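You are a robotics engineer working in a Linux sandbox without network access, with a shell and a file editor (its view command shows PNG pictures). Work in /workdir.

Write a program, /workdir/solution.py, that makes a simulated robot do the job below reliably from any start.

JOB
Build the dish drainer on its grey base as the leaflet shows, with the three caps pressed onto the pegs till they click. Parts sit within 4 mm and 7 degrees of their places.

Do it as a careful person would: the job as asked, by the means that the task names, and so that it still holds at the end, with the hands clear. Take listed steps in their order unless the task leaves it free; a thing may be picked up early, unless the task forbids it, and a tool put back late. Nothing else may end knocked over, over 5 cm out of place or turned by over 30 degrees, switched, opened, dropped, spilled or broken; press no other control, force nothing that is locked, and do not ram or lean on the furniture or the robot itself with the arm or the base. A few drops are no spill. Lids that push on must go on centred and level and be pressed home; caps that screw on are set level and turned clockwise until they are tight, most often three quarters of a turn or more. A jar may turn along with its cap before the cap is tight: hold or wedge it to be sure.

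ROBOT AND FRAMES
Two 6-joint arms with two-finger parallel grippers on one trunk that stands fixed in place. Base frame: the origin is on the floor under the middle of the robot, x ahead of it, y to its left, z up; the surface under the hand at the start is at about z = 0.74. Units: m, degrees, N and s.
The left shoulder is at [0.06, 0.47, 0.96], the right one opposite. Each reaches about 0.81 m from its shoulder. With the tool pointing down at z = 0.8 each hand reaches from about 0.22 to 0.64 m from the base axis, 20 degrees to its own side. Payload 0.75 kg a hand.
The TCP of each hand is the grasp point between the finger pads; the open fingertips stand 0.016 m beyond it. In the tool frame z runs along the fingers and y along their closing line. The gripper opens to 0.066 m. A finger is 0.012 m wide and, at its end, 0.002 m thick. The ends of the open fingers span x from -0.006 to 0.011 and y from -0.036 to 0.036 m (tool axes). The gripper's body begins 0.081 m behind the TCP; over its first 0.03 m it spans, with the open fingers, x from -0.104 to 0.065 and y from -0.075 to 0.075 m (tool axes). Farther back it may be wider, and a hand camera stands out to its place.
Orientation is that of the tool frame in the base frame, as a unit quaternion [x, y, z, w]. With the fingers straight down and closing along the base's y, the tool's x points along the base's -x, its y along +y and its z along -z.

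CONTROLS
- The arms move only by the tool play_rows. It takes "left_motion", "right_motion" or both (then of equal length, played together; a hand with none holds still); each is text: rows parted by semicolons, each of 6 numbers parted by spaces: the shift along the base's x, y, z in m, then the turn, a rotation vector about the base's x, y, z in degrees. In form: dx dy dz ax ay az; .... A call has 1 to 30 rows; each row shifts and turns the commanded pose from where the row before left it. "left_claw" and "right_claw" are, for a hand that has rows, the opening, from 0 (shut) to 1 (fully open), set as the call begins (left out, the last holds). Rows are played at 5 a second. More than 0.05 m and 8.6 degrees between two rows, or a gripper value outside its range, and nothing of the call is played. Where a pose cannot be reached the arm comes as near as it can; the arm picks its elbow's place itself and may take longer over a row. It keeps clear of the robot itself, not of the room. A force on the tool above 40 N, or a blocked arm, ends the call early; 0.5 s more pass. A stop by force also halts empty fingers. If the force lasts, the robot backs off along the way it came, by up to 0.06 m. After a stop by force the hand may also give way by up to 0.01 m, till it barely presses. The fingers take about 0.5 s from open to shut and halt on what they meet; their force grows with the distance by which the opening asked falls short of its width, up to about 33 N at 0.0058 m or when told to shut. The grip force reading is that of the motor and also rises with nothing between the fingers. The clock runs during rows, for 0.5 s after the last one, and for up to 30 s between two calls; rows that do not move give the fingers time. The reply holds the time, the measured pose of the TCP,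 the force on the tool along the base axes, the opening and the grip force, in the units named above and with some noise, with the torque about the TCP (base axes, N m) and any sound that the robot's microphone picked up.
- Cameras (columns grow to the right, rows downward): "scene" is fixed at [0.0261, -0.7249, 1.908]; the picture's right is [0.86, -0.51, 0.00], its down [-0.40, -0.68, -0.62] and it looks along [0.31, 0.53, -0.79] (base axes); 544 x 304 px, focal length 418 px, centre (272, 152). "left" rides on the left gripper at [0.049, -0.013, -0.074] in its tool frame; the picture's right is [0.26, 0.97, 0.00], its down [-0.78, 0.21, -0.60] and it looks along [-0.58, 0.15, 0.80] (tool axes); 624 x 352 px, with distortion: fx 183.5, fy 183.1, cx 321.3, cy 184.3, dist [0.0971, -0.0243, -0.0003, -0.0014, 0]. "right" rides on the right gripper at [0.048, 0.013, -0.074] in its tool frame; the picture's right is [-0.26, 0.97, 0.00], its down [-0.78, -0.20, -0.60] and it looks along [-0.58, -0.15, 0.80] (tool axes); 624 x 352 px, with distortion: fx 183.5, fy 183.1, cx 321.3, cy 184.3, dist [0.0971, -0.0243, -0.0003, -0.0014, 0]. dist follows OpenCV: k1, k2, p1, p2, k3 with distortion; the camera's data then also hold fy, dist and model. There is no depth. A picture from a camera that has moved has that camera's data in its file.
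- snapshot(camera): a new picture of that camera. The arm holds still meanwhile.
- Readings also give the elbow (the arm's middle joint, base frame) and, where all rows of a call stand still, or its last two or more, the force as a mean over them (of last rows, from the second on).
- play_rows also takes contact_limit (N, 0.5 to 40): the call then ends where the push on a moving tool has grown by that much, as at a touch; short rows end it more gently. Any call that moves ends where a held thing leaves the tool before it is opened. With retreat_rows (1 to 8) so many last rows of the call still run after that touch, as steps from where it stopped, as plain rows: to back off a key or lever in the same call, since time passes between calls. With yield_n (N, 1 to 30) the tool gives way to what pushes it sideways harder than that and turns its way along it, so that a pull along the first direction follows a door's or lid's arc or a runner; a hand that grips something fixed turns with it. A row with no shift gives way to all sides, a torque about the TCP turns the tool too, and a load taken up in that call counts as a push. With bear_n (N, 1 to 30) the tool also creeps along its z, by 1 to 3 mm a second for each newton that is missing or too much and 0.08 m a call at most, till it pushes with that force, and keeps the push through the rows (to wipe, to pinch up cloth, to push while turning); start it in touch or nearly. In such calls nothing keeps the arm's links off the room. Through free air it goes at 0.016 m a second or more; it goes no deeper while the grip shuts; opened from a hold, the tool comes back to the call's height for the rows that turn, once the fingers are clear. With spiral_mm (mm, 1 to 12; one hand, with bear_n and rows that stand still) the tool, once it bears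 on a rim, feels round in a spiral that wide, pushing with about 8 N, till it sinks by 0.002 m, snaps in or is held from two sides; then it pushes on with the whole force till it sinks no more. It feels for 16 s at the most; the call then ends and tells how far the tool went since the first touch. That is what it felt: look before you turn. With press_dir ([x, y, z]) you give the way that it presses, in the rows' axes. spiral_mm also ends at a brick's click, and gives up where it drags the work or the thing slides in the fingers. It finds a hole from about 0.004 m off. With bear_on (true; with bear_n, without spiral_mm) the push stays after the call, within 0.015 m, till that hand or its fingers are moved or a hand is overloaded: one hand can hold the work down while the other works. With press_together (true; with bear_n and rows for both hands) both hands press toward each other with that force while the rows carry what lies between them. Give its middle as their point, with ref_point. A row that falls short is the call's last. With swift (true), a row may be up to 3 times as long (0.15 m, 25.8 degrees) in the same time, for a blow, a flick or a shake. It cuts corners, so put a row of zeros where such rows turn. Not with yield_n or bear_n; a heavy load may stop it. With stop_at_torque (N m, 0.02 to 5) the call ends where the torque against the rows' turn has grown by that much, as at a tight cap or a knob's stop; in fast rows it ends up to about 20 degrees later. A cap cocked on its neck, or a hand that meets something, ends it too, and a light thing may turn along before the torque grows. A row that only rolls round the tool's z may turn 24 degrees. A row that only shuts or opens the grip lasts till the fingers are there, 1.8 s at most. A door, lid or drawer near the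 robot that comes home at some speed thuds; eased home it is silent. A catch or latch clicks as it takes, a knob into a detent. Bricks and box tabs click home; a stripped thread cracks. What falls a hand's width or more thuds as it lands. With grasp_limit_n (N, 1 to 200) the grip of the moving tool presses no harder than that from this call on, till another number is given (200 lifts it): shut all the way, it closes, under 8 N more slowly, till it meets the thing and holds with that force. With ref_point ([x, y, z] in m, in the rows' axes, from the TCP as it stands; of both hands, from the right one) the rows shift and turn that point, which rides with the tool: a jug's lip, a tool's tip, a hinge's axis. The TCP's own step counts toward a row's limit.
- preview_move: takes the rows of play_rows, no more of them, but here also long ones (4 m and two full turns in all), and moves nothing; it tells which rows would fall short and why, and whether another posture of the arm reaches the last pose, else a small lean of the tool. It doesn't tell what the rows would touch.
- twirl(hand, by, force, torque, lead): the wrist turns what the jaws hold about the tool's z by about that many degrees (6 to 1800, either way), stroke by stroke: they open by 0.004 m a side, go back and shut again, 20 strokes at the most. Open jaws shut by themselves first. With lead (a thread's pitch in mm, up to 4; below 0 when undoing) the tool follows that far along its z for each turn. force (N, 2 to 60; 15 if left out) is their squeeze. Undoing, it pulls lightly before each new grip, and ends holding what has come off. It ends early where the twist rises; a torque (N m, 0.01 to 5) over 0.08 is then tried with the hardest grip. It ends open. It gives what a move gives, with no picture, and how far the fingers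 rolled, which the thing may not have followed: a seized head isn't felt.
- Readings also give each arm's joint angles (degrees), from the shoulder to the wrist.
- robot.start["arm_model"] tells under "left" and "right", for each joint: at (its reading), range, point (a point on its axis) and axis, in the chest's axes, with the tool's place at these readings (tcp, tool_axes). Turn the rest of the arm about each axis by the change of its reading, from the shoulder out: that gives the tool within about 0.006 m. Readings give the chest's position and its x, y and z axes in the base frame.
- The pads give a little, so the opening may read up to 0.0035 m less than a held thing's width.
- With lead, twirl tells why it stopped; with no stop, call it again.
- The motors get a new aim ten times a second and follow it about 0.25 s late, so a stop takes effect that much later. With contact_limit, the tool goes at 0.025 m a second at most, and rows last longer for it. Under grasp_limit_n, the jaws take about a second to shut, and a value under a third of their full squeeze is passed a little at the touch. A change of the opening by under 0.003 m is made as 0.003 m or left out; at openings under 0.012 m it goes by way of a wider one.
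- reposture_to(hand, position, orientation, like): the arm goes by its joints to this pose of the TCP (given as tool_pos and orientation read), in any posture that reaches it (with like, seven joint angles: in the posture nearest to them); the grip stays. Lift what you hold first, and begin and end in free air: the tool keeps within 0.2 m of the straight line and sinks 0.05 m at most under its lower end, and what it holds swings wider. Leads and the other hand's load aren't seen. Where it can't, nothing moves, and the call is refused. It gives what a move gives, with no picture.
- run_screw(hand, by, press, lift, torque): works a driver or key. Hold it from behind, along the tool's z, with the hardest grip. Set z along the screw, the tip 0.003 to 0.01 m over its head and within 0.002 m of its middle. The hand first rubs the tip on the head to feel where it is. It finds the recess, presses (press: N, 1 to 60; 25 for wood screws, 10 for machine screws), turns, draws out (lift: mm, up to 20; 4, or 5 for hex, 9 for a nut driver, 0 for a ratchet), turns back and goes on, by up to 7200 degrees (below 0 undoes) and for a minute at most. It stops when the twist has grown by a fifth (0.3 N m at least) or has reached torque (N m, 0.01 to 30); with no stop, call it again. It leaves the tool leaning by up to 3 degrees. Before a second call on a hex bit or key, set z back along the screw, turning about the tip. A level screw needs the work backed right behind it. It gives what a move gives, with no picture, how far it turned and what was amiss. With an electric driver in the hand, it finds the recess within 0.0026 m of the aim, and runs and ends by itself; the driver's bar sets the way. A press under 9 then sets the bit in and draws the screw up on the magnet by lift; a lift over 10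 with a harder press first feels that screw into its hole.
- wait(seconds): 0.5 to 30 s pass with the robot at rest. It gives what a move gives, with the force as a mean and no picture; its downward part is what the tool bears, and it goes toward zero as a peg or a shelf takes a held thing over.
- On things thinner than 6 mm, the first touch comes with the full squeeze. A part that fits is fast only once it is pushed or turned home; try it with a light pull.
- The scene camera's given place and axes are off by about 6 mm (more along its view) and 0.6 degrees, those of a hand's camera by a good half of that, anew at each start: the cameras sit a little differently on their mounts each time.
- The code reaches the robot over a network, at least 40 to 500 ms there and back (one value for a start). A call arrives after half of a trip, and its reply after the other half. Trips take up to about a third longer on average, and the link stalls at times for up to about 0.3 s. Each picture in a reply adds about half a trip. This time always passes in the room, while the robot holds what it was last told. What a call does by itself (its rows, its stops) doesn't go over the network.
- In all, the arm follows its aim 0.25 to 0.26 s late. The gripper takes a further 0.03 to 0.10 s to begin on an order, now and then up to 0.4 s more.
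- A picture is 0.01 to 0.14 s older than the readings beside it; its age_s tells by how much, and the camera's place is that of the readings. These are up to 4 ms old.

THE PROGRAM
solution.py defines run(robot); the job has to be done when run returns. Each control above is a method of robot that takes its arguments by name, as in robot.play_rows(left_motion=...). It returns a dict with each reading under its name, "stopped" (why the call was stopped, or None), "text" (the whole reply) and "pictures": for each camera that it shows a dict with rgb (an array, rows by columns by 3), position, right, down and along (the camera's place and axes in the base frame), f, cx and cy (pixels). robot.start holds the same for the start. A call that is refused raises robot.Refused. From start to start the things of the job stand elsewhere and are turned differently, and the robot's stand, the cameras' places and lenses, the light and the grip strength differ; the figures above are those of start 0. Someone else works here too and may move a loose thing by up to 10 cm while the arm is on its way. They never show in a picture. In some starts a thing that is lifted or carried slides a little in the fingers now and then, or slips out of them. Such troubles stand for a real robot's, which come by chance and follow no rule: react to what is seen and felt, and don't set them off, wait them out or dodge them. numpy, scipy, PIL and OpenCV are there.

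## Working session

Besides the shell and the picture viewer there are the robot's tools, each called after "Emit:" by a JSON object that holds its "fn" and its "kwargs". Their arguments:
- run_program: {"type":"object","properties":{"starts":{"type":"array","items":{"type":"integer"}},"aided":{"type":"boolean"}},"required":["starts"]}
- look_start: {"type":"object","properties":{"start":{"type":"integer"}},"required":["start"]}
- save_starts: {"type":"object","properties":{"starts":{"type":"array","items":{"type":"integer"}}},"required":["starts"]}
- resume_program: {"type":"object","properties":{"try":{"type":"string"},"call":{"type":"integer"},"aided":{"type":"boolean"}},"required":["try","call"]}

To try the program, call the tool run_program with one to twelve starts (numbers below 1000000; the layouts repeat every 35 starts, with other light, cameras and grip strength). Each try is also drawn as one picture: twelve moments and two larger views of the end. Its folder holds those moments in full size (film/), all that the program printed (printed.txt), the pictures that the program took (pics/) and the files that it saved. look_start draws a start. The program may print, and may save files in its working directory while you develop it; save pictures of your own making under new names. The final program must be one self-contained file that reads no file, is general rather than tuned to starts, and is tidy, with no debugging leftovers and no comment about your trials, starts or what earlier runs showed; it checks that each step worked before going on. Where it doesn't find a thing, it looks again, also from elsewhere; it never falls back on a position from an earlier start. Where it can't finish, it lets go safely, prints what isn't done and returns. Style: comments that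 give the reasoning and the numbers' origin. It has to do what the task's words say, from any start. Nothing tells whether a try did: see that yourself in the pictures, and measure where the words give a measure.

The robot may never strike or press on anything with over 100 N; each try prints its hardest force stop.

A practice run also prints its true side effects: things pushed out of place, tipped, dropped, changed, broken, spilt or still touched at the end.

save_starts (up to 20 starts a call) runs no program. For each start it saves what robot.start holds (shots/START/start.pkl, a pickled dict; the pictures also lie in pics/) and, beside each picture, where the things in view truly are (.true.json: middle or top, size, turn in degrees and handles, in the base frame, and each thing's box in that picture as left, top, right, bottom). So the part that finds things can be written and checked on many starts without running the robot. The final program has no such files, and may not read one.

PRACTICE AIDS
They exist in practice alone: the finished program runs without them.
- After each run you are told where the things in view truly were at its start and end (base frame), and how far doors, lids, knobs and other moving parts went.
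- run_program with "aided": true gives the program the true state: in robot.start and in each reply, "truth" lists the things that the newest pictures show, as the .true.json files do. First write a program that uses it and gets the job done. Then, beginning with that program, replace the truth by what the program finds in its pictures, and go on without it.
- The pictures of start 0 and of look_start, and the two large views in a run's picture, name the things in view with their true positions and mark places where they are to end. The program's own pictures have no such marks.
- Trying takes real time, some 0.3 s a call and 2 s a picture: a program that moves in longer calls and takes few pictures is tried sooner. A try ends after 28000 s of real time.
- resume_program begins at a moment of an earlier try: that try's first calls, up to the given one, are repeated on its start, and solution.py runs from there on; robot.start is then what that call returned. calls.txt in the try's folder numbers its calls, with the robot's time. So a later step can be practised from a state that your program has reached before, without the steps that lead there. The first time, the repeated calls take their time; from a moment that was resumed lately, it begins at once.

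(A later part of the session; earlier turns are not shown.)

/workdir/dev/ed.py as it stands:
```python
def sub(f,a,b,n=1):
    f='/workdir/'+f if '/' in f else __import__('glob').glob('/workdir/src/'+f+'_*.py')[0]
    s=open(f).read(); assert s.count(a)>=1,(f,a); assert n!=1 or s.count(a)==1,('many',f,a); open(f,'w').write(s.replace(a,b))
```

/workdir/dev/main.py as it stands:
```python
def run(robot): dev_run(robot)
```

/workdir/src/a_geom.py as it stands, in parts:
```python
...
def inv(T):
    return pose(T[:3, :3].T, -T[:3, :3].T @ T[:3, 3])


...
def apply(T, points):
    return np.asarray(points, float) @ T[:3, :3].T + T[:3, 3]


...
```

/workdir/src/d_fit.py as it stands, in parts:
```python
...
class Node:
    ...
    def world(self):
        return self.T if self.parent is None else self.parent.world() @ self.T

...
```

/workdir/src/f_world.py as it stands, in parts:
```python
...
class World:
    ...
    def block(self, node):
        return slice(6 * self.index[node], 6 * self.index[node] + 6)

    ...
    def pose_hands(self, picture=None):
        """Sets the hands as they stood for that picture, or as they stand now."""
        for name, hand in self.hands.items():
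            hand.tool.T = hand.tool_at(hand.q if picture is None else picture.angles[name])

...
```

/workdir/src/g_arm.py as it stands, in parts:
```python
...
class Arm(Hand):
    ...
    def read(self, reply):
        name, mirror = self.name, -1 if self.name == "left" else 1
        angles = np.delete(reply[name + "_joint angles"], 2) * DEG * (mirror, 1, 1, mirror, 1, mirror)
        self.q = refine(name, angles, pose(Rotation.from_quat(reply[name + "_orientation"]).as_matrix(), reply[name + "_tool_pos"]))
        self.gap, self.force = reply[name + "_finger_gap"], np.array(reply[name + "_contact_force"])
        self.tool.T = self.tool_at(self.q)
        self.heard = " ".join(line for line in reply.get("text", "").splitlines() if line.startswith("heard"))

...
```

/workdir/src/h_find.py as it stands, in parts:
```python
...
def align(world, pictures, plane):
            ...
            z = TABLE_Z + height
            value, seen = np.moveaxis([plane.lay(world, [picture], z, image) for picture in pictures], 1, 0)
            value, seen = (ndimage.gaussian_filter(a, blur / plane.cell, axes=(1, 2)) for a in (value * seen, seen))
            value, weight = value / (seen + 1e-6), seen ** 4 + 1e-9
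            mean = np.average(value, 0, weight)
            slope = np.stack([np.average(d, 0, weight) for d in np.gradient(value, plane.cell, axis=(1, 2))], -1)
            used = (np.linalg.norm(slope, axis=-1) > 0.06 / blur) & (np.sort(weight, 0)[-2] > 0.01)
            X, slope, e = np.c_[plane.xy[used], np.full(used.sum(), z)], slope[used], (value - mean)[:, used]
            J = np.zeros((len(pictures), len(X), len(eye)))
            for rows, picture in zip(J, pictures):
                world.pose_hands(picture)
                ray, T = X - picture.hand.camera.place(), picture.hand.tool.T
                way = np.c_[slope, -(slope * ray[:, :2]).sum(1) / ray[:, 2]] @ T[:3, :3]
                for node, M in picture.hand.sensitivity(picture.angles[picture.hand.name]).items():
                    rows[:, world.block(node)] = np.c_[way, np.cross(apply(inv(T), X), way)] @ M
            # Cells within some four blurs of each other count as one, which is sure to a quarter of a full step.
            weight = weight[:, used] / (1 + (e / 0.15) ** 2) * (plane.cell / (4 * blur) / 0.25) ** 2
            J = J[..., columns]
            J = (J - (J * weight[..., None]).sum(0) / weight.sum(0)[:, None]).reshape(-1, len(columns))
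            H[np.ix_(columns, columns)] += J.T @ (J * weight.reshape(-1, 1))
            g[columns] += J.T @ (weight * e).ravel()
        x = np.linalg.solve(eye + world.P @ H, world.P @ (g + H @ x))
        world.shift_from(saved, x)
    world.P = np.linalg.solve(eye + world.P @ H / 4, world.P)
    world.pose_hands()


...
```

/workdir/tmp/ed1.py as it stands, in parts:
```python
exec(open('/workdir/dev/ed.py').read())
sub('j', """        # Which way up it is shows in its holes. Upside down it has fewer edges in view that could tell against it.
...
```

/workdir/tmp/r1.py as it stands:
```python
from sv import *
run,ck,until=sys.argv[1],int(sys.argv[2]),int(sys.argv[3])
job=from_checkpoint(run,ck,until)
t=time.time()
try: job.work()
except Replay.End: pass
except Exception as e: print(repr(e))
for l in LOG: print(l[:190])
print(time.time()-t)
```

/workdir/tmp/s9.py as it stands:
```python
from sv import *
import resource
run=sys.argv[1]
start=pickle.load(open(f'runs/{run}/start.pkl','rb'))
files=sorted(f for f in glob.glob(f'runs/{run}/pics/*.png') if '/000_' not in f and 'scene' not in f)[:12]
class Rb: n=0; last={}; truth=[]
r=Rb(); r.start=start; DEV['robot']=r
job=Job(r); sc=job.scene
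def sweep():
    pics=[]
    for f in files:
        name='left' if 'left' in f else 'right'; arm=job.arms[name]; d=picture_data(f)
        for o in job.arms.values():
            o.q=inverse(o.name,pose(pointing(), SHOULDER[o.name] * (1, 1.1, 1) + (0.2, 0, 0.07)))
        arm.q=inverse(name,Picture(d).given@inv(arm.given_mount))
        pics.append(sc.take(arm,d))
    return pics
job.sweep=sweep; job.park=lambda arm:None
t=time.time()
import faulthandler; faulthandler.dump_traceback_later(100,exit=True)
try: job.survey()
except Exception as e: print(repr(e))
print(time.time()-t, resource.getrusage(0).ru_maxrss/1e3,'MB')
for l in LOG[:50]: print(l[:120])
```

```bash
cd /workdir; python3 - <<'E'
exec(open('/workdir/dev/ed.py').read())
sub('h','''            J = np.zeros((len(pictures), len(X), len(eye)))
            for rows, picture in zip(J, pictures):
                world.pose_hands(picture)
''','''            J = np.zeros((len(pictures), len(X), len(columns)), np.float32)
            for i, picture in enumerate(pictures):
                world.pose_hands(picture)
                rows = np.zeros((len(X), len(eye)), np.float32)
''')
sub('h','''                    rows[:, world.block(node)] = np.c_[way, np.cross(apply(inv(T), X), way)] @ M
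''','''                    rows[:, world.block(node)] = np.c_[way, np.cross(apply(inv(T), X), way)] @ M
                J[i] = rows[:, columns]
''')
sub('h','''            J = J[..., columns]
            J = (J - (J * weight[..., None]).sum(0) / weight.sum(0)[:, None]).reshape(-1, len(columns))
            H[np.ix_(columns, columns)] += J.T @ (J * weight.reshape(-1, 1))
            g[columns] += J.T @ (weight * e).ravel()
''','''            shared = np.einsum("pck,pc->ck", J, weight / weight.sum(0))
            for rows, w, residual in zip(J, weight, e):
                rows = rows - shared
                H[np.ix_(columns, columns)] += rows.T @ (rows * w[:, None])
                g[columns] += rows.T @ (w * residual)
''')
E
export OMP_NUM_THREADS=1; python3 dev/build.py dev/harness.py dev/main.py; cd tmp; head -c 600 sv.py; python3 s9.py 042_start138 | head -30; cd ..; cat src/f_world.py
```

```text
2915 lines
import sys; sys.path.insert(0,'/workdir/dev')
from replay import *
import time
LAY=pickle.load(open('dev/lay.pkl','rb'))
def survey_data(run):
    start=pickle.load(open(f'runs/{run}/start.pkl','rb')); log=pickle.load(open(f'runs/{run}/log.pkl','rb'))
    files=sorted(f for f in glob.glob(f'runs/{run}/pics/*.png') if '/000_' not in f and 'scene' not in f)
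    class Rb: pass
    r=Rb(); r.start=start
    w=Scene(); w.hands={h:Arm(w,h,r) for h in HANDS}; P={h:[] for h in HANDS}
    for n,name,kw,rep in log:
        if name=='play_rows':
            for a in w.hands.values(): a.read(rep)
        28.162166357040405 327.46 MB
0 mount 1.00
0 mount 1.00
0 confirm tray [0.603 0.    0.74]: 142 0.35 colour 0.97
0 confirm tray [0.608 0.043 0.74]: 138 0.85 colour 1.00
0 confirm holder [0.597 -0.267  0.74]: 391 0.16 colour 0.11
0 confirm holder [0.597 -0.267  0.74]: 381 0.85 colour 0.98
0 confirm hoop rail [0.614 0.343 0.74]: 70 0.74 colour 0.99
0 confirm hoop rail [0.665 0.299 0.74]: 83 0.75 colour 1.00
0 confirm peg rail [0.593 0.249 0.74]: 85 0.87 colour 1.00
0 confirm bearer [0.482 0.534 0.74]: 126 0.86 colour 1.00
0 confirm bearer [0.626 0.412 0.74]: 111 0.91 colour 1.00
0 confirm cup [0.749 -0.356  0.74]: 55 0.80 colour 1.00
0 confirm cap [0.403 -0.027  0.74]: 29 0.96 colour 1.00
0 confirm cap [0.458 -0.155  0.74]: 30 0.95 colour 1.00
0 confirm cap [0.458 -0.236  0.74]: 30 0.95 colour 0.98
0 holes [[[0.01, 0.01], [0.27, 0.27], [0.28, 0.28]], [[0.26, -0.09], [0.05, 0.04], [0.03, 0.06]]]


# ----------------------------------------------------------------------------
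# What is known: the poses of the parts and the errors of both arms, with one
# covariance over all of them (an iterated Kalman filter on the edges seen).
# ----------------------------------------------------------------------------
TABLE_Z = 0.74


def sigma(x, y, z, rx, ry, rz):
    """Six standard deviations, given in mm and degrees."""
    return np.array([x * MM, y * MM, z * MM, rx * DEG, ry * DEG, rz * DEG])


def level(xy, yaw):
    """The uncertainty of a thing that is known to stand flat."""
    return sigma(xy, xy, 0.15, 0.05, 0.05, yaw)


def adjoint(T):
    """Takes a twist in the frame T to the frame of T's parent."""
    R, (x, y, z) = T[:3, :3], T[:3, 3]
    return np.block([[R, np.array([[0, -z, y], [z, 0, -x], [-y, x, 0]]) @ R], [np.zeros((3, 3)), R]])


class Hand:
    """Where a hand truly is. The task puts it some millimetres and degrees off its readings; an offset for
    each joint and for the arm's base explains that to 0.5 mm and 0.08 degrees, and 'slack' holds the rest."""
    SLACK = sigma(0.5, 0.5, 0.5, 0.08, 0.08, 0.08)

    def __init__(self, world, name, start):
        self.world, self.name = world, name
        model = start["arm_model"][name]
        read = pose(Rotation.from_matrix(np.array(model["tool_axes"]).T).as_matrix(),
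                    np.add(model["tcp"], start["chest position"]))
        self.given_mount = inv(read) @ Picture(start["pictures"][name]).given
        self.tool = Node(name + " tool", read)
        self.base = world.add(Node(name + " base", shift(*SHOULDER[name])), sigma(7, 4, 3, 0.3, 0.3, 0.3))
        self.offsets = world.add(Angles(name + " offsets", np.zeros(6)), np.array([1.2, 0.6, 0.6, 3, 2, 2.8]) * DEG)
        self.slack = world.add(Node(name + " slack", np.eye(4)), self.SLACK)
        self.camera = world.add(Node(name + " camera", self.given_mount, self.tool), sigma(2, 2, 3.5, 0.25, 0.25, 0.25))
        self.q, self.gap = inverse(name, read), start[name + "_finger_gap"]
        self.last_seen, self.whites = read, []

    def tool_at(self, q):
        return self.base.T @ shift(*-SHOULDER[self.name]) @ forward(self.name, q + self.offsets.T)[0] @ self.slack.T

    def nominal(self, T):
        """The true pose T as an arm without errors in base and slack would have to take it."""
        return shift(*SHOULDER[self.name]) @ inv(self.base.T) @ T @ inv(self.slack.T)

    def angles_for(self, T, near=None):
        return inverse(self.name, self.nominal(T), near) - self.offsets.T

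    def sensitivity(self, q):
        """The tool's own twist for a change of the base, of the offsets and of the slack."""
        true_q = q + self.offsets.T
        R = forward(self.name, true_q)[0][:3, :3]
        return {self.base: adjoint(inv(self.tool.T) @ self.base.T),
                self.offsets: np.kron(np.eye(2), R.T) @ jacobian(self.name, true_q), self.slack: np.eye(6)}

    def forget_slack(self):
        """The slack holds for one neighbourhood: it fades over 0.15 m or 40 degrees."""
        way = untwist(inv(self.last_seen) @ self.tool.T)
        keep = np.exp(-np.linalg.norm(way[:3]) / 0.15 - np.linalg.norm(way[3:]) / (40 * DEG) - 0.03)
        self.slack.T = twist(keep * untwist(self.slack.T))
        self.world.loosen(self.slack, self.SLACK * np.sqrt(1 - keep ** 2), keep)
        self.last_seen = self.tool.T


class World:
    """'bodies' are the things whose place is known; 'scenery' only stands in the way of hands and eyes."""

    def __init__(self):
        self.index, self.P, self.hands, self.bodies, self.scenery = {}, np.zeros((0, 0)), {}, [], []

    def add(self, node, spread):
        self.index[node] = len(self.index)
        self.P = np.pad(self.P, (0, 6))
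        self.loosen(node, spread)
        return node

    def block(self, node):
        return slice(6 * self.index[node], 6 * self.index[node] + 6)

    def loosen(self, node, spread, keep=1.0, axes=None):
        """Adds uncertainty, along the node's own axes or those of the frame 'axes' (given in the node's frame)."""
        b = self.block(node)
        self.P[b] *= keep
        self.P[:, b] *= keep
        A = np.eye(6) if axes is None else adjoint(axes)
        self.P[b, b] += A @ np.diag(np.square(spread)) @ A.T

    def put(self, node, T, spread, parent=None, axes=None):
        """Starts the node afresh at T under 'parent'."""
        node.T, node.parent = T, parent
        self.loosen(node, spread, 0.0, axes)
        self.bodies = [body for body in self.bodies if body is not node] + [node]

    def forget(self, node):
        self.bodies = [body for body in self.bodies if node not in body.chain()]

    def turn_round(self, node):
        """Takes the other end of a symmetric thing for its front."""
        b, signs = self.block(node), np.array([-1, -1, 1, -1, -1, 1])
        node.T = node.T @ flat(0, 0, np.pi)
        self.P[b] *= signs[:, None]
        self.P[:, b] *= signs

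    def spread(self, node):
        return np.sqrt(np.diag(self.P)[self.block(node)])

    def save(self):
        return {node: (node.T, node.parent) for node in self.index}, self.P.copy(), self.bodies

    def restore(self, saved):
        for node, (T, parent) in saved[0].items():
            node.T, node.parent = T, parent
        self.P, self.bodies = saved[1].copy(), saved[2]
        self.pose_hands()

    def shift_from(self, saved, x):
        for node, i in self.index.items():
            node.T = node.moved(saved[0][node][0], x[6 * i:6 * i + 6])

    def pose_hands(self, picture=None):
        """Sets the hands as they stood for that picture, or as they stand now."""
        for name, hand in self.hands.items():
            hand.tool.T = hand.tool_at(hand.q if picture is None else picture.angles[name])

    def take(self, hand, data):
        """Makes a picture ready for use."""
        picture = Picture(data)
        hand.q = refine(hand.name, hand.q, picture.given @ inv(hand.given_mount))
        picture.hand, picture.gap = hand, hand.gap
        picture.angles = {name: h.q.copy() for name, h in self.hands.items()}
        self.pose_hands()
        hand.forget_slack()
        self.pose_hands()
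        self.prepare(picture)
        return picture

    def prepare(self, picture):
        hand = picture.hand
        C = hand.camera.world()
        picture.free[:] = True
        picture.hide(fingers(round(picture.gap / MM)), hand.camera.T, 4 + int(2.5 * self.spread(hand.camera)[:2].max() / MM))
        for other in self.hands.values():
            seen_from = inv(other.tool.T) @ C
            if other is not hand and np.linalg.norm(seen_from[:3, 3]) < 0.55:
                picture.hide(fingers(round(other.gap / MM)) + PALM, seen_from, 4)
        rays = picture.coarse_rays() @ C[:3, :3].T
        x, y, _ = (C[:3, 3] + rays * ((TABLE_Z - C[2, 3]) / np.minimum(rays[:, 2:], -1e-3))).T
        bare = (np.abs(x - 0.52) < 0.24) & (np.abs(y) < 0.6)
        bare[bare] = np.isinf(cast(self.bodies, C[:3, 3], rays[bare])[0])
        picture.classify(picture.full_size(bare) > 0, hand.whites)

    def render(self, picture, shrink=0.0):
        """Depth, material and body for every second pixel."""
        self.pose_hands(picture)
        C = picture.hand.camera.world()
        return cast(self.bodies + self.scenery, C[:3, 3], picture.coarse_rays() @ C[:3, :3].T, shrink)

    def support(self, picture):
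        """For each body, how many pixels it should fill and which share of them has its colour."""
        bodies, (_, material, which) = self.bodies, self.render(picture, 1.5 * MM)
        pixels, coloured = np.zeros((2, len(bodies)))
        for kind, like in picture.like.items():
            m = (material == kind) & picture.free[::2, ::2].ravel()
            black = (picture.light < -1.3) & (kind in (GREY, WALNUT))    # dark things show no hue in deep shade
            pixels += 4 * np.bincount(which[m], minlength=len(bodies))
            coloured += 4 * np.bincount(which[m], ((like > 0.3) | black)[::2, ::2].ravel()[m], len(bodies))
        self.pose_hands()
        return {body: (n, k / max(n, 1)) for body, n, k in zip(bodies, pixels, coloured)}

    def rows(self, outline):
        """How far each edge point moves along its normal with each of the unknowns."""
        hands = list(self.hands.values())
        columns = {**self.index, **{hand.tool: len(self.index) + i for i, hand in enumerate(hands)}}
        J = outline.jacobian(columns)
        for hand in hands:
            of_tool = J[:, 6 * columns[hand.tool]:6 * columns[hand.tool] + 6]
            if of_tool.any():
                for node, M in hand.sensitivity(outline.picture.angles[hand.name]).items():
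                    J[:, self.block(node)] += of_tool @ M
        return J[:, :len(self.P)]

    def outline(self, picture, bodies):
        self.pose_hands(picture)
        outline = Outline(picture, picture.hand.camera, bodies, self.bodies)
        outline.locate()
        return outline

    def blur(self, J, P=None):
        """How unsure each point's place is, in pixels."""
        return np.sqrt(np.maximum(((J @ (self.P if P is None else P)) * J).sum(1), 0))

    def doubt(self, body, points, covariance=None):
        """How unsure these points of the body are across its axis, against its parent."""
        P = self.P[self.block(body), self.block(body)] if covariance is None else covariance
        return max(np.sqrt(np.trace(A @ P @ A.T) / 2) for point in points for A in [adjoint(shift(*-np.array(point)))[:2]])

    def foresee(self, picture, body, T):
        """The covariance that a held body would be left with after a picture like this one from the tool pose T."""
        picture.hand.tool.T = T
        outline = Outline(picture, picture.hand.camera, [body], self.bodies)
        outline.locate()
        J = outline.jacobian({body: 0})
        self.pose_hands()
        P = self.P[self.block(body), self.block(body)]
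        return np.linalg.solve(np.eye(6) + P @ J.T @ (J * (2 * outline.weight * ~outline.creases())[:, None]), P)

    def scan(self, pictures, bodies):
        """Where the expectation is too vague for the nearest edge to be the right one: tries many poses
        within it against all edges near by, and draws the next ones round the best."""
        views = []
        for picture in pictures:
            o = self.outline(picture, bodies)
            if len(o.P) > 5:
                J = self.rows(o)
                s, score, _ = o.evidence(np.clip(3 * self.blur(J).max(), 3, 45))
                views.append((J, s[0], score * (o.weight * ~o.creases())[:, None]))
        if not views:
            return np.zeros(len(self.P))
        values, vectors = np.linalg.eigh(self.P)
        root = vectors * np.sqrt(np.maximum(values, 0))
        _, reach, ways = np.linalg.svd(np.vstack([v[0] for v in views]) @ root, full_matrices=False)
        basis = root @ ways[:8].T
        scale = reach[0] / np.sqrt(sum(len(v[0]) for v in views))
        random, mean, spread = np.random.default_rng(0), np.zeros(basis.shape[1]), np.eye(basis.shape[1])
        for width in np.geomspace(max(scale / 4, 0.7), 0.7, 5):
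            z = random.multivariate_normal(mean, spread, 1200)
            z[0] = mean
            total = -0.15 * (z ** 2).sum(1)
            for J, first, score in views:
                wide = ndimage.gaussian_filter1d(ndimage.maximum_filter1d(score, int(2 * width) | 1, axis=1), width, axis=1)
                at = np.rint(2 * (z @ (J @ basis).T - first)).astype(int)
                total += np.pad(wide, ((0, 0), (1, 1)))[np.arange(len(J)), np.clip(at + 1, 0, wide.shape[1] + 1)].sum(1)
            best = z[np.argsort(-total)[:40]]
            mean = best[0]
            spread = (best - mean).T @ (best - mean) / len(best) + 1e-6 * np.eye(len(mean))
        return basis @ mean

    def fit(self, pictures, bodies, scan=False, guess=None):
        """Takes the bodies' edges in. Returns for each body how much of it shows, and which share of that fits."""
        if not bodies:
            return {}
        saved, eye = self.save(), np.eye(len(self.P))
        x = self.scan(pictures, bodies) if scan else np.zeros(len(eye)) if guess is None else guess
        self.shift_from(saved, x)
        H, outlines, widest = np.zeros_like(eye), [], 6.0 if scan or guess is not None else 14.0
        for narrowing in range(6):
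            outlines = [o for o in (self.outline(p, bodies) for p in pictures) if len(o.P) > 2]
            for o in outlines:
                self.pose_hands(o.picture)
                o.reach = np.clip(3 * self.blur(self.rows(o)) + 1.5, 2, max(widest, 2))
                o.match(o.reach)
            for iteration in range(3):
                H, g = np.zeros_like(eye), np.zeros(len(eye))
                for o in outlines:
                    self.pose_hands(o.picture)
                    o.locate()
                    J, e, c = self.rows(o), o.residual(), np.maximum(o.reach / (2 + 1.5 * iteration), 0.45)
                    w = o.strength * o.weight / (c * (1 + (e / c) ** 2)) ** 2 * np.where(o.creases(), 0.15 * (o.reach < 3), 1)
                    H += J.T @ (J * w[:, None])
                    g += J.T @ (w * e)
                x = np.linalg.solve(eye + self.P @ H, self.P @ (g + H @ x))
                self.shift_from(saved, x)
            widest = 0.55 * max((np.percentile(o.reach, 90) for o in outlines), default=0)
            if widest < 1.2 and narrowing:
                break
        self.P = np.linalg.solve(eye + self.P @ H, self.P)
        self.P = (self.P + self.P.T) / 2
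        shown, fitting = np.zeros((2, len(bodies)))
        for o in outlines:
            self.pose_hands(o.picture)
            o.locate()
            weight = o.weight * ~o.creases()
            shown += np.bincount(o.owner, weight, len(bodies))
            fitting += np.bincount(o.owner, weight * (np.abs(o.residual()) < 0.9) * (o.strength > 0.12), len(bodies))
        self.outlines = outlines
        self.pose_hands()
        return {body: (n, k / max(n, 1e-6)) for body, n, k in zip(bodies, shown, fitting)}

    def refit(self, pictures, before, spreads):
        """Fits everything anew to all these pictures at once, from what was known of the hands 'before' them.
        That outvotes an early mistake, which would stay in a fit picture by picture."""
        guess, self.P = np.zeros(len(self.P)), before[1].copy()
        for node in self.index:
            if node in self.bodies:
                self.loosen(node, spreads(node), 0.0)
            elif node.kind is None:
                old = before[0][node][0]
                guess[self.block(node)], node.T = node.T - old if isinstance(node, Angles) else untwist(inv(old) @ node.T), old
        return self.fit(pictures, self.bodies, guess=guess)

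    def fit_mount(self, hand, pictures):
        """Finds the camera's place on the hand from the open fingers. In the mean of several pictures
        they stay sharp while the background blurs."""
        grey = cv2.GaussianBlur(np.mean([p.rgb.mean(2) for p in pictures], 0), (0, 0), 0.6)
        lens, edges = pictures[0], np.repeat(FINGER_EDGES, (4, 14, 14), 0)
        along = np.r_[np.linspace(0.2, 0.8, 4), np.linspace(0.08, 0.92, 14), np.linspace(0.08, 0.92, 14)][:, None]
        points = edges[:, 0] + along * (edges[:, 1] - edges[:, 0]) + (0, lens.gap / 2, 0)
        points, ahead = (np.vstack([p, p * (1, -1, 1)]) for p in (points, points + 0.001 * (edges[:, 1] - edges[:, 0])))
        side = np.repeat([1, -1], len(edges))[:, None]
        b, saved = self.block(hand.camera), self.save()

        def pixels(x, which=points):
            return lens.project(apply(inv(saved[0][hand.camera][0] @ twist(x)), which))[0]

        def contrast(uv, normal):
            """How much lighter it is just outside the finger than just inside."""
            out, inside = ((uv + k * normal).astype(np.float32) for k in (0.5, -0.5))
            return np.maximum(cv2.remap(grey, out[..., 0], out[..., 1], cv2.INTER_LINEAR)
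                              - cv2.remap(grey, inside[..., 0], inside[..., 1], cv2.INTER_LINEAR), 0)

        x, H, eye = np.zeros(len(self.P)), np.zeros_like(self.P), np.eye(len(self.P))
        normal = unit(pixels(x[b], ahead) - pixels(x[b]))[:, ::-1] * (-1, 1) * side
        # A millimetre is 2.5 px this close, so the search begins on a grid over three sigmas.
        grid = np.array(list(itertools.product(np.arange(-7, 7.1, 0.7), np.arange(-7, 7.1, 0.7), np.arange(-10, 11, 2)))) * MM
        seen = lens.project((apply(inv(hand.camera.T), points) - grid[:, None]).reshape(-1, 3))[0].reshape(len(grid), -1, 2)
        rise = contrast(seen, 3 * normal)
        x[b][:3] = grid[np.argmax((rise / (rise + 25)).sum(1))]
        for reach in (4, 3, 2, 2):
            uv = pixels(x[b])
            s = np.arange(-2 * reach - 1, 2 * reach + 2) / 2
            rise = contrast(uv[:, None] + s[:, None] * normal[:, None], normal[:, None])
            best = np.argmax((rise * np.exp(-0.5 * (s / reach) ** 2))[:, 1:-1], 1) + 1
            lo, top, hi = (rise[np.arange(len(best)), best + i] for i in (-1, 0, 1))
            goal = uv + (s[best] + np.clip(0.25 * (lo - hi) / np.minimum(lo - 2 * top + hi, -1e-6), -0.5, 0.5))[:, None] * normal
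            J = np.stack([((pixels(x[b] + 1e-6 * d) - uv) * normal).sum(1) * 1e6 for d in np.eye(6)], 1)
            for iteration in range(3):
                e, c = ((goal - pixels(x[b])) * normal).sum(1), max(0.5, reach / (2 + 1.5 * iteration))
                w = 0.2 * top / (top + 8) / (c * (1 + (e / c) ** 2)) ** 2
                H[b, b], g = J.T @ (J * w[:, None]), np.zeros(len(x))
                g[b] = J.T @ (w * e)
                x = np.linalg.solve(eye + self.P @ H, self.P @ (g + H @ x))
        share = np.mean(np.abs(e) < 0.8)
        if share > 0.7:
            self.shift_from(saved, x)
            self.P = np.linalg.solve(eye + self.P @ H, self.P)
            self.pose_hands()
        return share
```

```bash
cd /workdir; python3 -c "import numpy; print(numpy.__version__)"; cat >> tmp/s9.py <<'E'
p=sweep()[0]; print({k:v.dtype for k,v in p.like.items()}, p.bare.dtype, p.light.dtype, p.smooth.dtype)
E
export OMP_NUM_THREADS=1; cd tmp; python3 s9.py 042_start138 | tail -1; cd ..; cat src/d_fit.py src/e_kin.py src/z_run.py
```

```text
2.3.5
{1: dtype('float32'), 4: dtype('float32'), 5: dtype('float32'), 2: dtype('float32'), 3: dtype('float32')} float32 float32 float32


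# ----------------------------------------------------------------------------
# Fitting models to pictures
# ----------------------------------------------------------------------------
class Node:
    """A pose under a parent node (None: the base frame), with the shape of a part or none."""

    def __init__(self, name, T, parent=None, kind=None):
        self.name, self.T, self.parent, self.kind = name, T, parent, kind
        self.doubts, self.quality, self.handling = 0, 0.0, KINDS.get(kind)
        self.shape = SHAPES.get(kind)

    def world(self):
        return self.T if self.parent is None else self.parent.world() @ self.T

    def chain(self):
        return [self] + ([] if self.parent is None else self.parent.chain())

    def place(self):
        return self.world()[:3, 3]

    def moved(self, value, change):
        return value @ twist(change)


class Angles(Node):
    """Six numbers in the place of a pose."""

    def moved(self, value, change):
        return value + change


def cast(bodies, eye, rays, shrink=0.0):
    """Depth, material and number of the body that each ray (base frame) meets first."""
    depth, material, which = np.full(len(rays), np.inf), np.zeros(len(rays), int), np.full(len(rays), -1)
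    for i, body in enumerate(bodies):
        T = body.world()
        d, m = body.shape.cast((eye - T[:3, 3]) @ T[:3, :3], rays @ T[:3, :3], shrink)
        first = d < depth
        depth[first], material[first], which[first] = d[first], m[first], i
    return depth, material, which


class Outline:
    """The edge points of some bodies that a camera should see, and the materials on both their sides."""

    def __init__(self, picture, camera, bodies, blockers, spacing=3.0):
        self.picture, self.camera, self.bodies = picture, camera, list(bodies)
        C = camera.world()
        eye, rows = C[:3, 3], []
        for i, body in enumerate(self.bodies):
            T = inv(C) @ body.world()
            P, D, kind, step, group = body.shape.contour(inv(T)[:3, 3])
            uv, inside = picture.project(apply(T, P))
            tangent = (picture.project(apply(T, P + D * 1e-4))[0] - uv) * 1e4
            length = np.linalg.norm(tangent, axis=1) * step
            stride = np.clip(spacing / (length + 1e-6), 1, 12).astype(int)
            keep = inside & (np.arange(len(P)) % np.where(kind == HOLE, np.minimum(stride, 2), stride) == 0) & (length > 0.15)
            rows.append((P[keep], D[keep], kind[keep], group[keep], np.full(keep.sum(), i), uv[keep],
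                         unit(tangent[keep]), apply(body.world(), P[keep]), D[keep] @ body.world()[:3, :3].T,
                         np.minimum(length * stride / spacing, 2)[keep]))
        P, D, kind, group, owner, uv, tangent, X, along, share = (np.concatenate(c) for c in zip(*rows))
        keep = picture.free[tuple(np.rint(uv[:, ::-1]).astype(int).T)]
        keep[keep] = cast(blockers, eye, X[keep] - eye, shrink=0.3 * MM)[0] > 1
        k = np.flatnonzero(keep)
        normal = np.c_[-tangent[k, 1], tangent[k, 0]]
        own = (X[k] - eye) @ C[:3, 2]
        across = WIRE_R * unit(np.cross(X[k] - eye, along[k]))
        half = np.abs(((picture.project(apply(inv(C), X[k] + across))[0] - uv[k]) * normal).sum(1)) * (kind[k] == WIRE)
        offsets = np.array([-2.5, -0.4, 0.4, 2.5])[:, None] + np.array([-1, -1, 1, 1])[:, None] * 1.15 * half
        rays = picture.rays((uv[k] + offsets[..., None] * normal).reshape(-1, 2)) @ C[:3, :3].T
        depth, material, which = (a.reshape(4, -1) for a in cast(blockers, eye, rays))
        itself = which == np.array([blockers.index(body) for body in self.bodies])[owner[k]]
        # An edge right beside another one would be confused with it, and steel vanishes before the wood it mirrors.
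        clean = (material[0] == material[1]) & (material[2] == material[3])
        clean &= ((depth > own - 0.012) | itself & (material[0] != material[3])).all(0) | (kind[k] == RIDGE)
        steel = (material == STEEL).any(0) | (kind[k] == WIRE)
        clean &= ~(steel & np.isin(material, (PINE, WALNUT)).any(0)) & ~((kind[k] == WIRE) & (material == STEEL).any(0))
        k = k[clean]
        self.P, self.D, self.kind, self.group, self.owner, self.share = (a[k] for a in (P, D, kind, group, owner, share))
        self.sides, self.range, self.half = material[[0, 3]][:, clean], own[clean], half[clean]
        # The points of one edge share its error of some 0.15 px, against 0.4 px of their own,
        # so a long edge counts for no more than seven points.
        _, edge = np.unique(self.owner * 1000 + self.group, return_inverse=True)
        self.weight = self.share / (1 + np.bincount(edge, self.share)[edge] / 7)

    def locate(self):
        """Pixels and normals at the present poses."""
        C = inv(self.camera.world())
        self.X, self.Xc, Dc = np.zeros((3, len(self.P), 3))
        for i, body in enumerate(self.bodies):
            m = self.owner == i
            T = body.world()
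            self.X[m], Dc[m] = apply(T, self.P[m]), self.D[m] @ (C @ T)[:3, :3].T
        self.Xc = apply(C, self.X)
        self.uv, self.inside = self.picture.project(self.Xc)
        tangent = unit(self.picture.project(self.Xc + Dc * 1e-4)[0] - self.uv)
        self.normal = np.c_[-tangent[:, 1], tangent[:, 0]]

    def jacobian(self, index):
        """How far each point moves along its normal (px) with a twist of each node in 'index'."""
        slope = np.stack([((self.picture.project(self.Xc + e * 1e-5)[0] - self.uv) * self.normal).sum(1) * 1e5
                          for e in np.eye(3)], 1) @ self.camera.world()[:3, :3].T
        J = np.zeros((len(self.P), 6 * len(index)))
        everything = np.ones(len(J), bool)
        terms = [(node, everything, -1) for node in self.camera.chain()]
        terms += [(node, self.owner == i, 1) for i, body in enumerate(self.bodies) for node in body.chain()]
        for node, m, sign in terms:
            if node in index and m.any():
                T = node.world()
                g, lever = slope[m] @ T[:3, :3], (self.X[m] - T[:3, 3]) @ T[:3, :3]
                J[m, 6 * index[node]:6 * index[node] + 6] += sign * np.c_[g, np.cross(lever, g)]
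        return J

    def evidence(self, reach):
        """Along each normal, in half pixels out to 'reach': the offsets, the strength of an edge of the
        expected sort there, and the plain strength, whose peak gives the exact place."""
        picture, pad = self.picture, 6 + int(2 * self.half.max())
        s = np.arange(-2 * int(np.ceil(reach)) - pad, 2 * int(np.ceil(reach)) + pad + 1) / 2
        tangent = np.c_[self.normal[:, 1], -self.normal[:, 0]] * np.where(self.kind == HOLE, 0.3, 1.0)[:, None]

        def sample(image, rows, along=0.0):
            xy = (self.uv[rows, None] + s[:, None] * self.normal[rows, None] + along * tangent[rows, None]).astype(np.float32)
            return cv2.remap(image, xy[..., 0], xy[..., 1], cv2.INTER_LINEAR, borderMode=cv2.BORDER_REPLICATE)

        rows = np.arange(len(self.P))
        colour = sum(sample(picture.smooth, rows, a) for a in (-1.0, 0.0, 1.0)) / 3
        step = np.roll(colour, -1, 1) - np.roll(colour, 1, 1)
        plain = np.sqrt((step ** 2).mean(2))
        rise = step.mean(2)
        hole, ridge = self.kind == HOLE, self.kind == RIDGE
        # Seen from above a ring runs so that its normal points outward, where the wood is lighter.
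        plain[hole] = np.maximum(rise[hole], 0)
        if ridge.any():
            grey = colour[ridge].mean(2)
            for w in np.unique(width := np.clip(np.rint(2 * picture.focal[0] * 2.6 * MM / self.range[ridge]), 3, 10).astype(int)):
                g = ndimage.gaussian_filter1d(grey[width == w], w / 4, axis=1)
                plain[np.flatnonzero(ridge)[width == w]] = np.maximum(g - (np.roll(g, w, 1) + np.roll(g, -w, 1)) / 2, 0)
        wire, width = self.kind == WIRE, np.maximum(np.rint(2 * self.half), 2).astype(int)
        for w in np.unique(width[wire]):
            m = wire & (width == w)
            g = plain[m] / (plain[m] + 8)
            pair = [sum(np.roll(g, k * d, 1) for k in (-1, 1)) / 2 for d in (w, w + 5)]
            strength = np.clip(pair[0] - 0.6 * pair[1], 0, 0.95)
            plain[m] = 8 * strength / (1 - strength)
        gate = np.ones_like(plain)
        for side, sign in ((0, 1), (1, -1)):
            for material, like in picture.like.items():
                m = np.flatnonzero((self.sides[side] == material) & ~wire)
                if len(m):
                    profile = sample(like, m)
                    here, there = np.roll(profile, 4 * sign, 1), np.roll(profile, -5 * sign, 1)
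                    alone = (self.sides[1 - side, m] != material)[:, None]
                    if material == GREY:    # shadows on the table are as grey as the tray, but lighter
                        darker = soft(sign * (rise[m] + step[m, :, 0] - step[m, :, 2]), -1, 1)
                        gate[m] *= np.where(alone & (self.sides[1 - side, m] == TABLE)[:, None], darker * (0.3 + 0.7 * here), 1)
                    else:
                        gate[m] *= np.where(hole[m, None], 1, np.where(alone, here * (1 - 0.9 * there), here ** 0.5))
        xy = self.uv[:, None] + s[:, None] * self.normal[:, None]
        valid = (xy > 1).all(2) & (xy < (picture.width - 2, picture.height - 2)).all(2) & self.inside[:, None]
        valid &= sample(picture.free.astype(np.float32), rows) > 0.5
        # Strength levels off at a clear edge (some 8 grey levels a pixel), so that none outvotes the rest.
        score = valid * gate * plain / (plain + 8)
        return s[pad:-pad], score[:, pad:-pad], plain[:, pad - 1:-pad + 1]

    def match(self, reach):
        """Takes the best edge along each normal as the point's goal; 'reach' may differ by point."""
        reach = np.broadcast_to(reach, len(self.P))
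        s, score, plain = self.evidence(reach.max())
        peak = (plain[:, 1:-1] >= plain[:, :-2]) & (plain[:, 1:-1] > plain[:, 2:])
        score = score * peak * (np.abs(s) <= reach[:, None])
        best = np.argmax(score * np.exp(-0.7 * (s / reach[:, None]) ** 2), 1)
        rows = np.arange(len(best))
        a, b, c = (plain[rows, best + i] for i in range(3))
        self.offset = s[best] + 0.25 * (a - c) / np.minimum(a - 2 * b + c, -1e-6) * peak[rows, best]
        self.goal = self.uv + self.offset[:, None] * self.normal
        self.strength = score[rows, best]

    def creases(self):
        """Edges with one material on both sides: faint, and easily confused with the grain."""
        return (self.sides[0] == self.sides[1]) & (self.kind < 0)

    def residual(self):
        return ((self.goal - self.uv) * self.normal).sum(1)


# ----------------------------------------------------------------------------
# The arms' geometry, as the arm model in robot.start gives it. The six angles
# are: heading, shoulder, elbow, forearm roll, wrist bend and hand roll.
# ----------------------------------------------------------------------------
SHOULDER = {"left": np.array([0.06, 0.47, 0.96]), "right": np.array([0.06, -0.47, 0.96])}
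UPPER_ARM, FOREARM, HAND_LENGTH = np.array([0.06, 0.0, 0.3]), 0.3, 0.1997
JOINT_AXES = np.eye(3)[[2, 1, 1, 0, 1, 0]]
TOOL_AXES = np.array([[0.0, 0, 1], [0, 1, 0], [-1, 0, 0]])
JOINT_LOW = np.array([-175, -104, 2, -175, -105, -175]) * DEG
JOINT_HIGH = np.array([175, 70, 178, 175, 126, 175]) * DEG


def forward(hand, q):
    """The tool's pose, and a point on each joint's axis with that axis."""
    R, p, points, axes = np.eye(3), SHOULDER[hand], [], []
    links = (np.zeros(3), UPPER_ARM, np.zeros(3), (FOREARM, 0, 0), np.zeros(3), (HAND_LENGTH, 0, 0))
    for axis, angle, link in zip(JOINT_AXES, q - np.array([0, 0, np.pi / 2, 0, 0, 0]), links):
        points.append(p)
        axes.append(R @ axis)
        R = R @ rot(axis * angle)
        p = p + R @ link
    return pose(R @ TOOL_AXES, p), np.array(points), np.array(axes)


def jacobian(hand, q):
    """Shift of the TCP and turn of the tool, in base axes, for a turn of each joint."""
    T, points, axes = forward(hand, q)
    return np.c_[np.cross(axes, T[:3, 3] - points), axes].T


def wrist_of(hand, T):
    """From the shoulder to the wrist; T may be a stack of poses."""
    return T[..., :3, 3] - HAND_LENGTH * T[..., :3, 2] - SHOULDER[hand]


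def inverse(hand, T, near=None):
    """The angles with the elbow up; the arm is stretched toward what it cannot reach. The wrist may bend
    either way: the one is taken that leaves the forearm's roll nearest to that of 'near', or to zero."""
    x, y, z = np.moveaxis(wrist_of(hand, T), -1, 0)
    a, d = np.linalg.norm(UPPER_ARM), np.sqrt(x * x + y * y + z * z)
    at_shoulder = np.arccos(np.clip((a * a + d * d - FOREARM ** 2) / (2 * a * d), -1, 1))
    at_elbow = np.arccos(np.clip((d * d - a * a - FOREARM ** 2) / (2 * a * FOREARM), -1, 1))
    crank = np.arctan2(UPPER_ARM[0], UPPER_ARM[2])
    turn, shoulder, elbow = np.arctan2(y, x), np.arctan2(np.hypot(x, y), z) - at_shoulder - crank, at_elbow + crank
    ahead = heading(turn) * np.sin(shoulder + elbow)[..., None] + UP * np.cos(shoulder + elbow)[..., None]
    left = heading(turn + np.pi / 2)
    R = np.stack([ahead, left, np.cross(ahead, left)], -2) @ T[..., :3, :3] @ TOOL_AXES.T
    roll, spin = np.arctan2(R[..., 1, 0], -R[..., 2, 0]), np.arctan2(R[..., 0, 1], R[..., 0, 2])
    other = np.abs(wrap(roll - (0 if near is None else near[3]))) > np.pi / 2
    bend = np.arccos(np.clip(R[..., 0, 0], -1, 1)) * np.where(other, -1, 1)
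    return np.stack([turn, shoulder, elbow, wrap(roll + np.pi * other), bend, wrap(spin + np.pi * other)], -1)


def refine(hand, q, T):
    """Angles near q that fit the pose T: a pose is read finer (0.03 mm, 0.04 degrees) than they are (0.03 degrees)."""
    now, weight = forward(hand, q)[0], 1 / np.repeat([0.03 * MM, 0.04 * DEG], 3)
    J = jacobian(hand, q) * weight[:, None]
    error = np.r_[T[:3, 3] - now[:3, 3], rotvec(T[:3, :3] @ now[:3, :3].T)] * weight
    return q + np.linalg.solve(J.T @ J + np.eye(6) / (0.1 * DEG) ** 2, J.T @ error)


def run(robot):
    Job(robot).run()
```

```bash
cd /workdir; cat src/k_moves.py; grep -n "DIM\|WIRE_R" dev/*.py tmp/r1.py tmp/p2.py | cut -c1-140
```

```text
# ----------------------------------------------------------------------------
# Choosing the next move
# ----------------------------------------------------------------------------
RELAY = 5.0     # the cost of putting a part down for the other hand or for another grasp
HOPELESS = 300.0


def filling(shape, T):
    """Points all through the box round a part, 15 mm apart at most."""
    axes = [np.linspace(a, b, 2 + int((b - a) / 0.015)) for a, b in zip(np.maximum(shape.low, (-1, -1, 0)), shape.high)]
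    return apply(T, list(itertools.product(*axes)))


def distance_to(shape, T, points):
    """How far the points lie outside the box round a part."""
    local = apply(inv(T), points)
    return np.linalg.norm(np.maximum(np.maximum(shape.low - local, local - shape.high), 0), axis=-1)


def free_spots(scene, body, keep_clear=(), lying=None):
    """Places on the table with room for the fingers, for the part upright or in the pose 'lying'.
    For a bearer also the tray's floor between the pockets."""
    kind, (low, high) = body.handling, scene.table
    long = kind.shape.high[0] > 0.05
    rest, cell, yaws = (np.eye(4), 0.03 if long else 0.02, 6 if long else 1) if lying is None else (lying, 0.06, 12)
    grid = Plane(low, high, cell).xy.reshape(-1, 2)
    taken = [(other.shape, other.world()) for other in scene.bodies + scene.scenery if other is not body and other.parent is None]
    spots = []
    for yaw in np.arange(yaws) * 30 * DEG:
        points = filling(kind.shape, flat(0, 0, yaw, TABLE_Z) @ rest)
        points = points[points[:, 2] < TABLE_Z + 3 * MM] + np.c_[grid, np.zeros(len(grid))][:, None]
        margin = -0.03 if long else 0.012       # a bar's end may stand over the edge
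        free = ((points[..., :2] > low + (margin, 0)) & (points[..., :2] < high)).all((1, 2)) & (grid[:, 0] > low[0] + 0.025)
        for shape, T in taken + list(keep_clear):
            free[free] = distance_to(shape, T, points[free]).min(1, initial=1) > 0.02
        spots += [Spot(kind, flat(x, y, yaw, TABLE_Z) @ rest) for x, y in grid[free]]
    if kind is KINDS["bearer"] and not keep_clear:
        spots += [Spot(kind, flat(x, 0, 90 * DEG, 0.006), scene.tray) for x in np.linspace(-0.07, 0.07, 8)]
    return spots


def stops(scene, body):
    """Where a part can be left for a while. A cap would stay on a peg for good, and a hoop stands only in holes."""
    holes = [] if body.kind in ("cap", "cup") else [spot for spot in scene.spots(body.kind) if spot.body is None]
    lying = [] if body.handling.rest is None else free_spots(scene, body, lying=body.handling.rest)
    return lying if body.handling.brink is not None else holes + ([] if body.kind == "hoop" else free_spots(scene, body)) + lying


def toll(spot):
    """A hole is hard to hit, and a peg that stands on the table falls over easily."""
    return RELAY * (2 if spot.entry else 3 if spot.kind.name == "peg" else 1)


def site_of(scene, body, spot=None, obstacles=None, margin=USUAL):
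    """Where the body is, or would be in the spot."""
    return Site(scene.hands.values(), body.handling, body.world() if spot is None else spot.goal(), obstacles,
                spot is not None and spot.entry, margin=margin)


def rough_cost(start, end):
    return (start.cost.min(1) + end.cost.min(1) + start.kind.cost).min()


def best_route(scene, bodies, seat, margin):
    """The cheapest way of one of these parts into the seat, straight or by way of other spots.
    Returns the cost, the part and the legs, each as arm, grasp and spot."""
    best, seats = (HOPELESS, None, []), scene.seats[seat.kind.name]
    ends = {body: [site_of(scene, body, spot, obstacles, margin) for spot in (None, seat)]
            for body in bodies for obstacles in [scene.obstacles(body)]}
    for relayed in (False, True):
        for body in sorted(bodies, key=lambda body: rough_cost(*ends[body])):
            # A part taken from another seat leaves that to be filled again.
            start, end = ends[body]
            extra, spots = 3 * RELAY * (scene.spot_of(body) in seats), []
            if relayed:
                if extra or best[0] < RELAY + start.best_hold()[0] + end.best_hold()[0]:
                    continue
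                spots = [spot for spot in stops(scene, body) if spot is not seat]
            relays = [site_of(scene, body, spot, start.obstacles, margin) for spot in spots]
            cost, legs = best_legs(start, end, relays, [toll(spot) for spot in spots], best[0] - extra - 0.5 * relayed)
            if legs:
                best = (cost + extra, body, [(arm, G, seat if i is None else spots[i]) for arm, G, i in legs])
    return best


def righting(scene, body, margin):
    """The legs that stand a fallen part up, or topple a bar. It may first have to be turned or brought nearer as it lies."""
    kind, obstacles, spots = body.handling, scene.obstacles(body), stops(scene, body)
    lying = [spot for spot in spots if spot.T[2, 2] < 0.9]
    goals = [spot for spot in spots if spot not in lying] if kind.brink is None else free_spots(scene, body, lying=kind.brink)
    start, *relays = (site_of(scene, body, spot, obstacles, margin) for spot in [None] + lying)
    ends, least = [(site_of(scene, body, spot, obstacles, margin), spot) for spot in goals], start.best_hold()[0]
    best = (HOPELESS, [])
    for end, goal in sorted(ends, key=lambda one: min(rough_cost(start, one[0]), least + RELAY + one[0].cost.min()))[:150]:
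        extra = toll(goal) + 5 * np.linalg.norm(goal.goal()[:3, 3] - body.place())
        cost, legs = best_legs(start, end, relays, [2 * RELAY] * len(relays), best[0] - extra - 0.5)
        if legs:
            best = (cost + extra, [(arm, G, goal if i is None else lying[i]) for arm, G, i in legs])
    log("righting", body.kind, "%.0f" % best[0], len(best[1]), len(goals), len(lying))  #dev
    return best[1]


def next_route(scene, name):
    """The hardest seat comes first, while the hand has most room and the others can serve as relays."""
    seats, parts = scene.seats[name], scene.parts[name]
    loose = [body for body in parts if scene.spot_of(body) not in seats]
    starts = [site_of(scene, body) for body in loose]

    def hardness(seat):
        end = site_of(scene, loose[0], seat)
        return min(min(rough_cost(start, end) for start in starts), 50) + end.cost.min()

    order = sorted(seats, key=hardness, reverse=True)
    for margin, (i, seat) in itertools.product((USUAL, LENIENT), enumerate(order)):
        if seat.body is None:
            easier = [other.body for other in order[i + 1:] if other.body is not None and name != "cap"]
            cost, body, legs = best_route(scene, loose + easier, seat, margin)
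            if legs:
                return cost + 8 * RELAY * (margin == LENIENT), body, legs
    return HOPELESS, None, []


def build_cost(scene, starts, T):
    """Roughly what the whole job costs with the tray at T, if nothing is in the hands' way."""
    total = 0.0
    for name, seats in STEPS:
        kind = KINDS[name]
        ends = [Site(scene.hands.values(), kind, T @ seat, seated=True) for seat in seats]
        direct = np.array([[rough_cost(start, end) for end in ends] for start in starts[name]])
        alone = [np.array([(site.cost.min(1) + kind.cost).min() for site in sites]) for sites in (starts[name], ends)]
        relayed = alone[0][:, None] + alone[1] + RELAY * (3.5 if name in HOLDER_SLOTS else 1.8)
        cost = np.minimum(np.minimum(direct, relayed), HOPELESS)
        total += cost[linear_sum_assignment(cost)].sum()
    return total


def swept(scene, way):
    """The tray's poses along a straight way."""
    return [(scene.tray.shape, shift(*way * s) @ scene.tray.T) for s in np.linspace(0, 1, 2 + int(np.linalg.norm(way) / 0.02))[1:]]


def in_the_way(scene, way):
    """The things that the tray would come within 12 mm of, unless it is that near them already and stays so."""
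    things = []
    for body in scene.bodies:
        if body.parent is None and body is not scene.tray and np.linalg.norm(body.place() - scene.tray.place()) < 0.5:
            points = filling(body.shape, body.T)
            now = distance_to(scene.tray.shape, scene.tray.T, points).min()
            if min(distance_to(shape, T, points).min() for shape, T in swept(scene, way)) < min(now - 0.001, 0.012):
                things.append(body)
    return things


def obstacles_later(scene, body, way):
    """The things on the table, and the drainer as it will stand when this body's turn comes."""
    T, before = shift(*way) @ scene.tray.T, list(scene.seats)[:list(scene.seats).index(body.kind)]
    return Obstacles([(scene.tray.shape, T)] + [(SHAPES[name], T @ seat.T) for name in before for seat in scene.seats[name]]
                     + [(one.shape, one.world()) for one in scene.bodies + scene.scenery
                        if one not in (body, scene.tray) and one.kind not in before])


def to_put_aside(scene, way):
    """What is in the tray's way, and what the drainer would hem in."""
    things = in_the_way(scene, way)
    for body in scene.parts["cap"] + scene.parts["cup"]:
        if body not in things and body.parent is None and np.linalg.norm(body.place() - scene.tray.place() - way) < 0.3:
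            now, later = (site_of(scene, body, None, obstacles).best_hold()[0]
                          for obstacles in (scene.obstacles(body), obstacles_later(scene, body, way)))
            if later > now + RELAY:
                things.append(body)
    return things


def best_aside(scene, body, way):
    """The cost and the leg that takes the body out of the tray's way, to where it can be taken up again."""
    kind, later = KINDS[body.kind], obstacles_later(scene, body, way)
    start = site_of(scene, body, None, scene.obstacles(body))
    ends = [Site(start.arms, kind, shift(*way) @ scene.tray.T @ seat.T, later, True) for seat in scene.seats[body.kind]]
    spots, both = free_spots(scene, body, swept(scene, way)), Obstacles(start.obstacles.bodies + later.bodies)
    relays = [site_of(scene, body, spot, both) for spot in spots]
    cost, legs = best_legs(start, min(ends, key=lambda end: end.cost.min()), relays, [RELAY] * len(spots), HOPELESS, 2) if spots else (0, [])
    return (cost, (*legs[0][:2], spots[legs[0][2]])) if legs else (HOPELESS, None)


def best_tow(scene, way):
    """The tray follows straight if its rim is pulled where the way from its middle crosses it, but for
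    the corners and the pockets. Returns cost, arm and grasp."""
    tray, half = scene.tray, scene.tray.shape.high[:2] - 0.0015
    ahead = way[:2] @ tray.T[:2, :2]
    point = ahead / np.abs(ahead / half).max()
    on_end = abs(point[0]) / half[0] > abs(point[1]) / half[1]
    point[int(on_end)] = np.clip(point[int(on_end)], -0.08, 0.08)
    grasps = np.array([pose(pointing(90 * on_end + yaw, tilt), (*point, 0.027)) for yaw in (0, 180) for tilt in (0, 10, 20, 30, 38)])
    obstacles, best = scene.obstacles(tray), (HOPELESS, None, None)
    for arm in scene.hands.values():
        for G, cost in zip(grasps, sum(strain(arm, T @ grasps) for T in (tray.T, shift(*way) @ tray.T)) / 2):
            poses = [shift(*way * s) @ tray.T @ G for s in (0, 0.33, 0.67, 1)]
            if cost < best[0] and obstacles.clearance(poses + [backed_off(arm, poses[i], 0.05) for i in (0, 3)], 0.02) > 0.004:
                best = (cost, arm, G)
    return best


def rehearse(scene, way, turn, limit):
    """Goes through the whole job in thought and returns its cost."""
    with scene.imagined():
        total = 0.0
        if turn:
            scene.turn_round(scene.tray)
        for body in to_put_aside(scene, way):
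            cost, leg = best_aside(scene, body, way)
            if leg is None:
                return np.inf
            total += cost / 2
            scene.imagine(body, leg[2])
        if way.any():
            total += best_tow(scene, way)[0]
            scene.tray.T = shift(*way) @ scene.tray.T
        while total < limit and (to_do := scene.unfilled()):
            cost, body, legs = next_route(scene, to_do[0])
            log("  think", to_do[0], "%.0f" % cost, *[leg[0].name[0] for leg in legs])  #dev
            if not legs:
                return total + HOPELESS * len(to_do)
            total += cost
            scene.imagine(body, legs[-1][2])
        return total


def plan_tray(scene):
    """Both arms are short for this table. Returns how far the tray is best pulled, and whether the drainer
    is best built in it turned round: the tray's ends are alike, but the leaflet has the peg rail at the back."""
    tray = scene.tray
    starts = {name: [site_of(scene, body) for body in scene.parts[name]] for name in KINDS}
    front = filling(tray.shape, tray.T)[:, 0].min()
    room, options = front - scene.edge, []
    pulls = np.unique(np.r_[np.linspace(0, max(room, 0), 5), np.maximum(room + np.array([0.02, 0.038, 0.055]), 0)])
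    for dx, dy in itertools.product(pulls, np.linspace(-0.1, 0.1, 9)):
        way = np.array([-dx, dy, 0])
        things = in_the_way(scene, way)
        for turn in (0, np.pi)[:1 if scene.riders(tray) else 2]:
            T = shift(*way) @ tray.T @ flat(0, 0, turn)
            # The tray may stand over the table's edge as far as nothing that is pushed home tips it. The stand begins at 0.17.
            steady = all((T @ seat)[0, 3] > scene.edge + (0.015 if name == "cap" else -0.015) for name, seats in STEPS for seat in seats)
            if scene.holder not in things and (not way.any() or steady and T[0, 3] > scene.edge + 0.07 and front - dx > 0.18):
                effort = 4 * way.any() + 30 * np.linalg.norm(way) + 700 * max(dx - room, 0) + 80 * (T[0, 1] < -0.5)
                options.append((effort + 2 * RELAY * len(things) + build_cost(scene, starts, T), effort, way, turn))
    best = (np.inf, np.zeros(3), 0)
    for tried, (least, effort, way, turn) in enumerate(sorted(options, key=lambda option: option[0])):
        if least > best[0] - RELAY or tried > (5 if best[0] < HOPELESS else 15):
            break
        cost = effort + rehearse(scene, way, turn, best[0] - effort)
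        log(" rehearsed %.0f %.0f" % (least, cost), way.round(3), turn)  #dev
        best = min(best, (cost, way, turn), key=lambda option: option[0])
    log("tray plan %.0f" % best[0], best[1].round(3), best[2], "room %.3f" % room)  #dev
    return best[1:]


def best_stop(scene, arm, body):
    """Where a part that is still held after some trouble goes best: into a seat, else somewhere to be taken anew."""
    seats = [seat for seat in scene.seats[body.kind] if seat.body is None and seat in scene.spots(body.kind)]
    obstacles, best, options = scene.obstacles(body), (np.inf, None), []
    for spot, margin in itertools.product(seats + [spot for spot in stops(scene, body) if spot not in seats], (USUAL, LENIENT)):
        site = Site([arm], spot.kind, spot.goal(), obstacles, spot.entry, inv(body.T)[None], margin)
        site.cost += ((spot not in seats) * toll(spot) + 8 * RELAY * (margin == LENIENT)
                      + 5 * np.linalg.norm(spot.goal()[:3, 3] - body.place()))
        options.append((site, spot))
    for site, spot in sorted(options, key=lambda option: option[0].cost.min()):
        if site.cost.min() < best[0]:
            best = min(best, (site.best_hold()[0], spot), key=lambda option: option[0])
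    return best[1]
```

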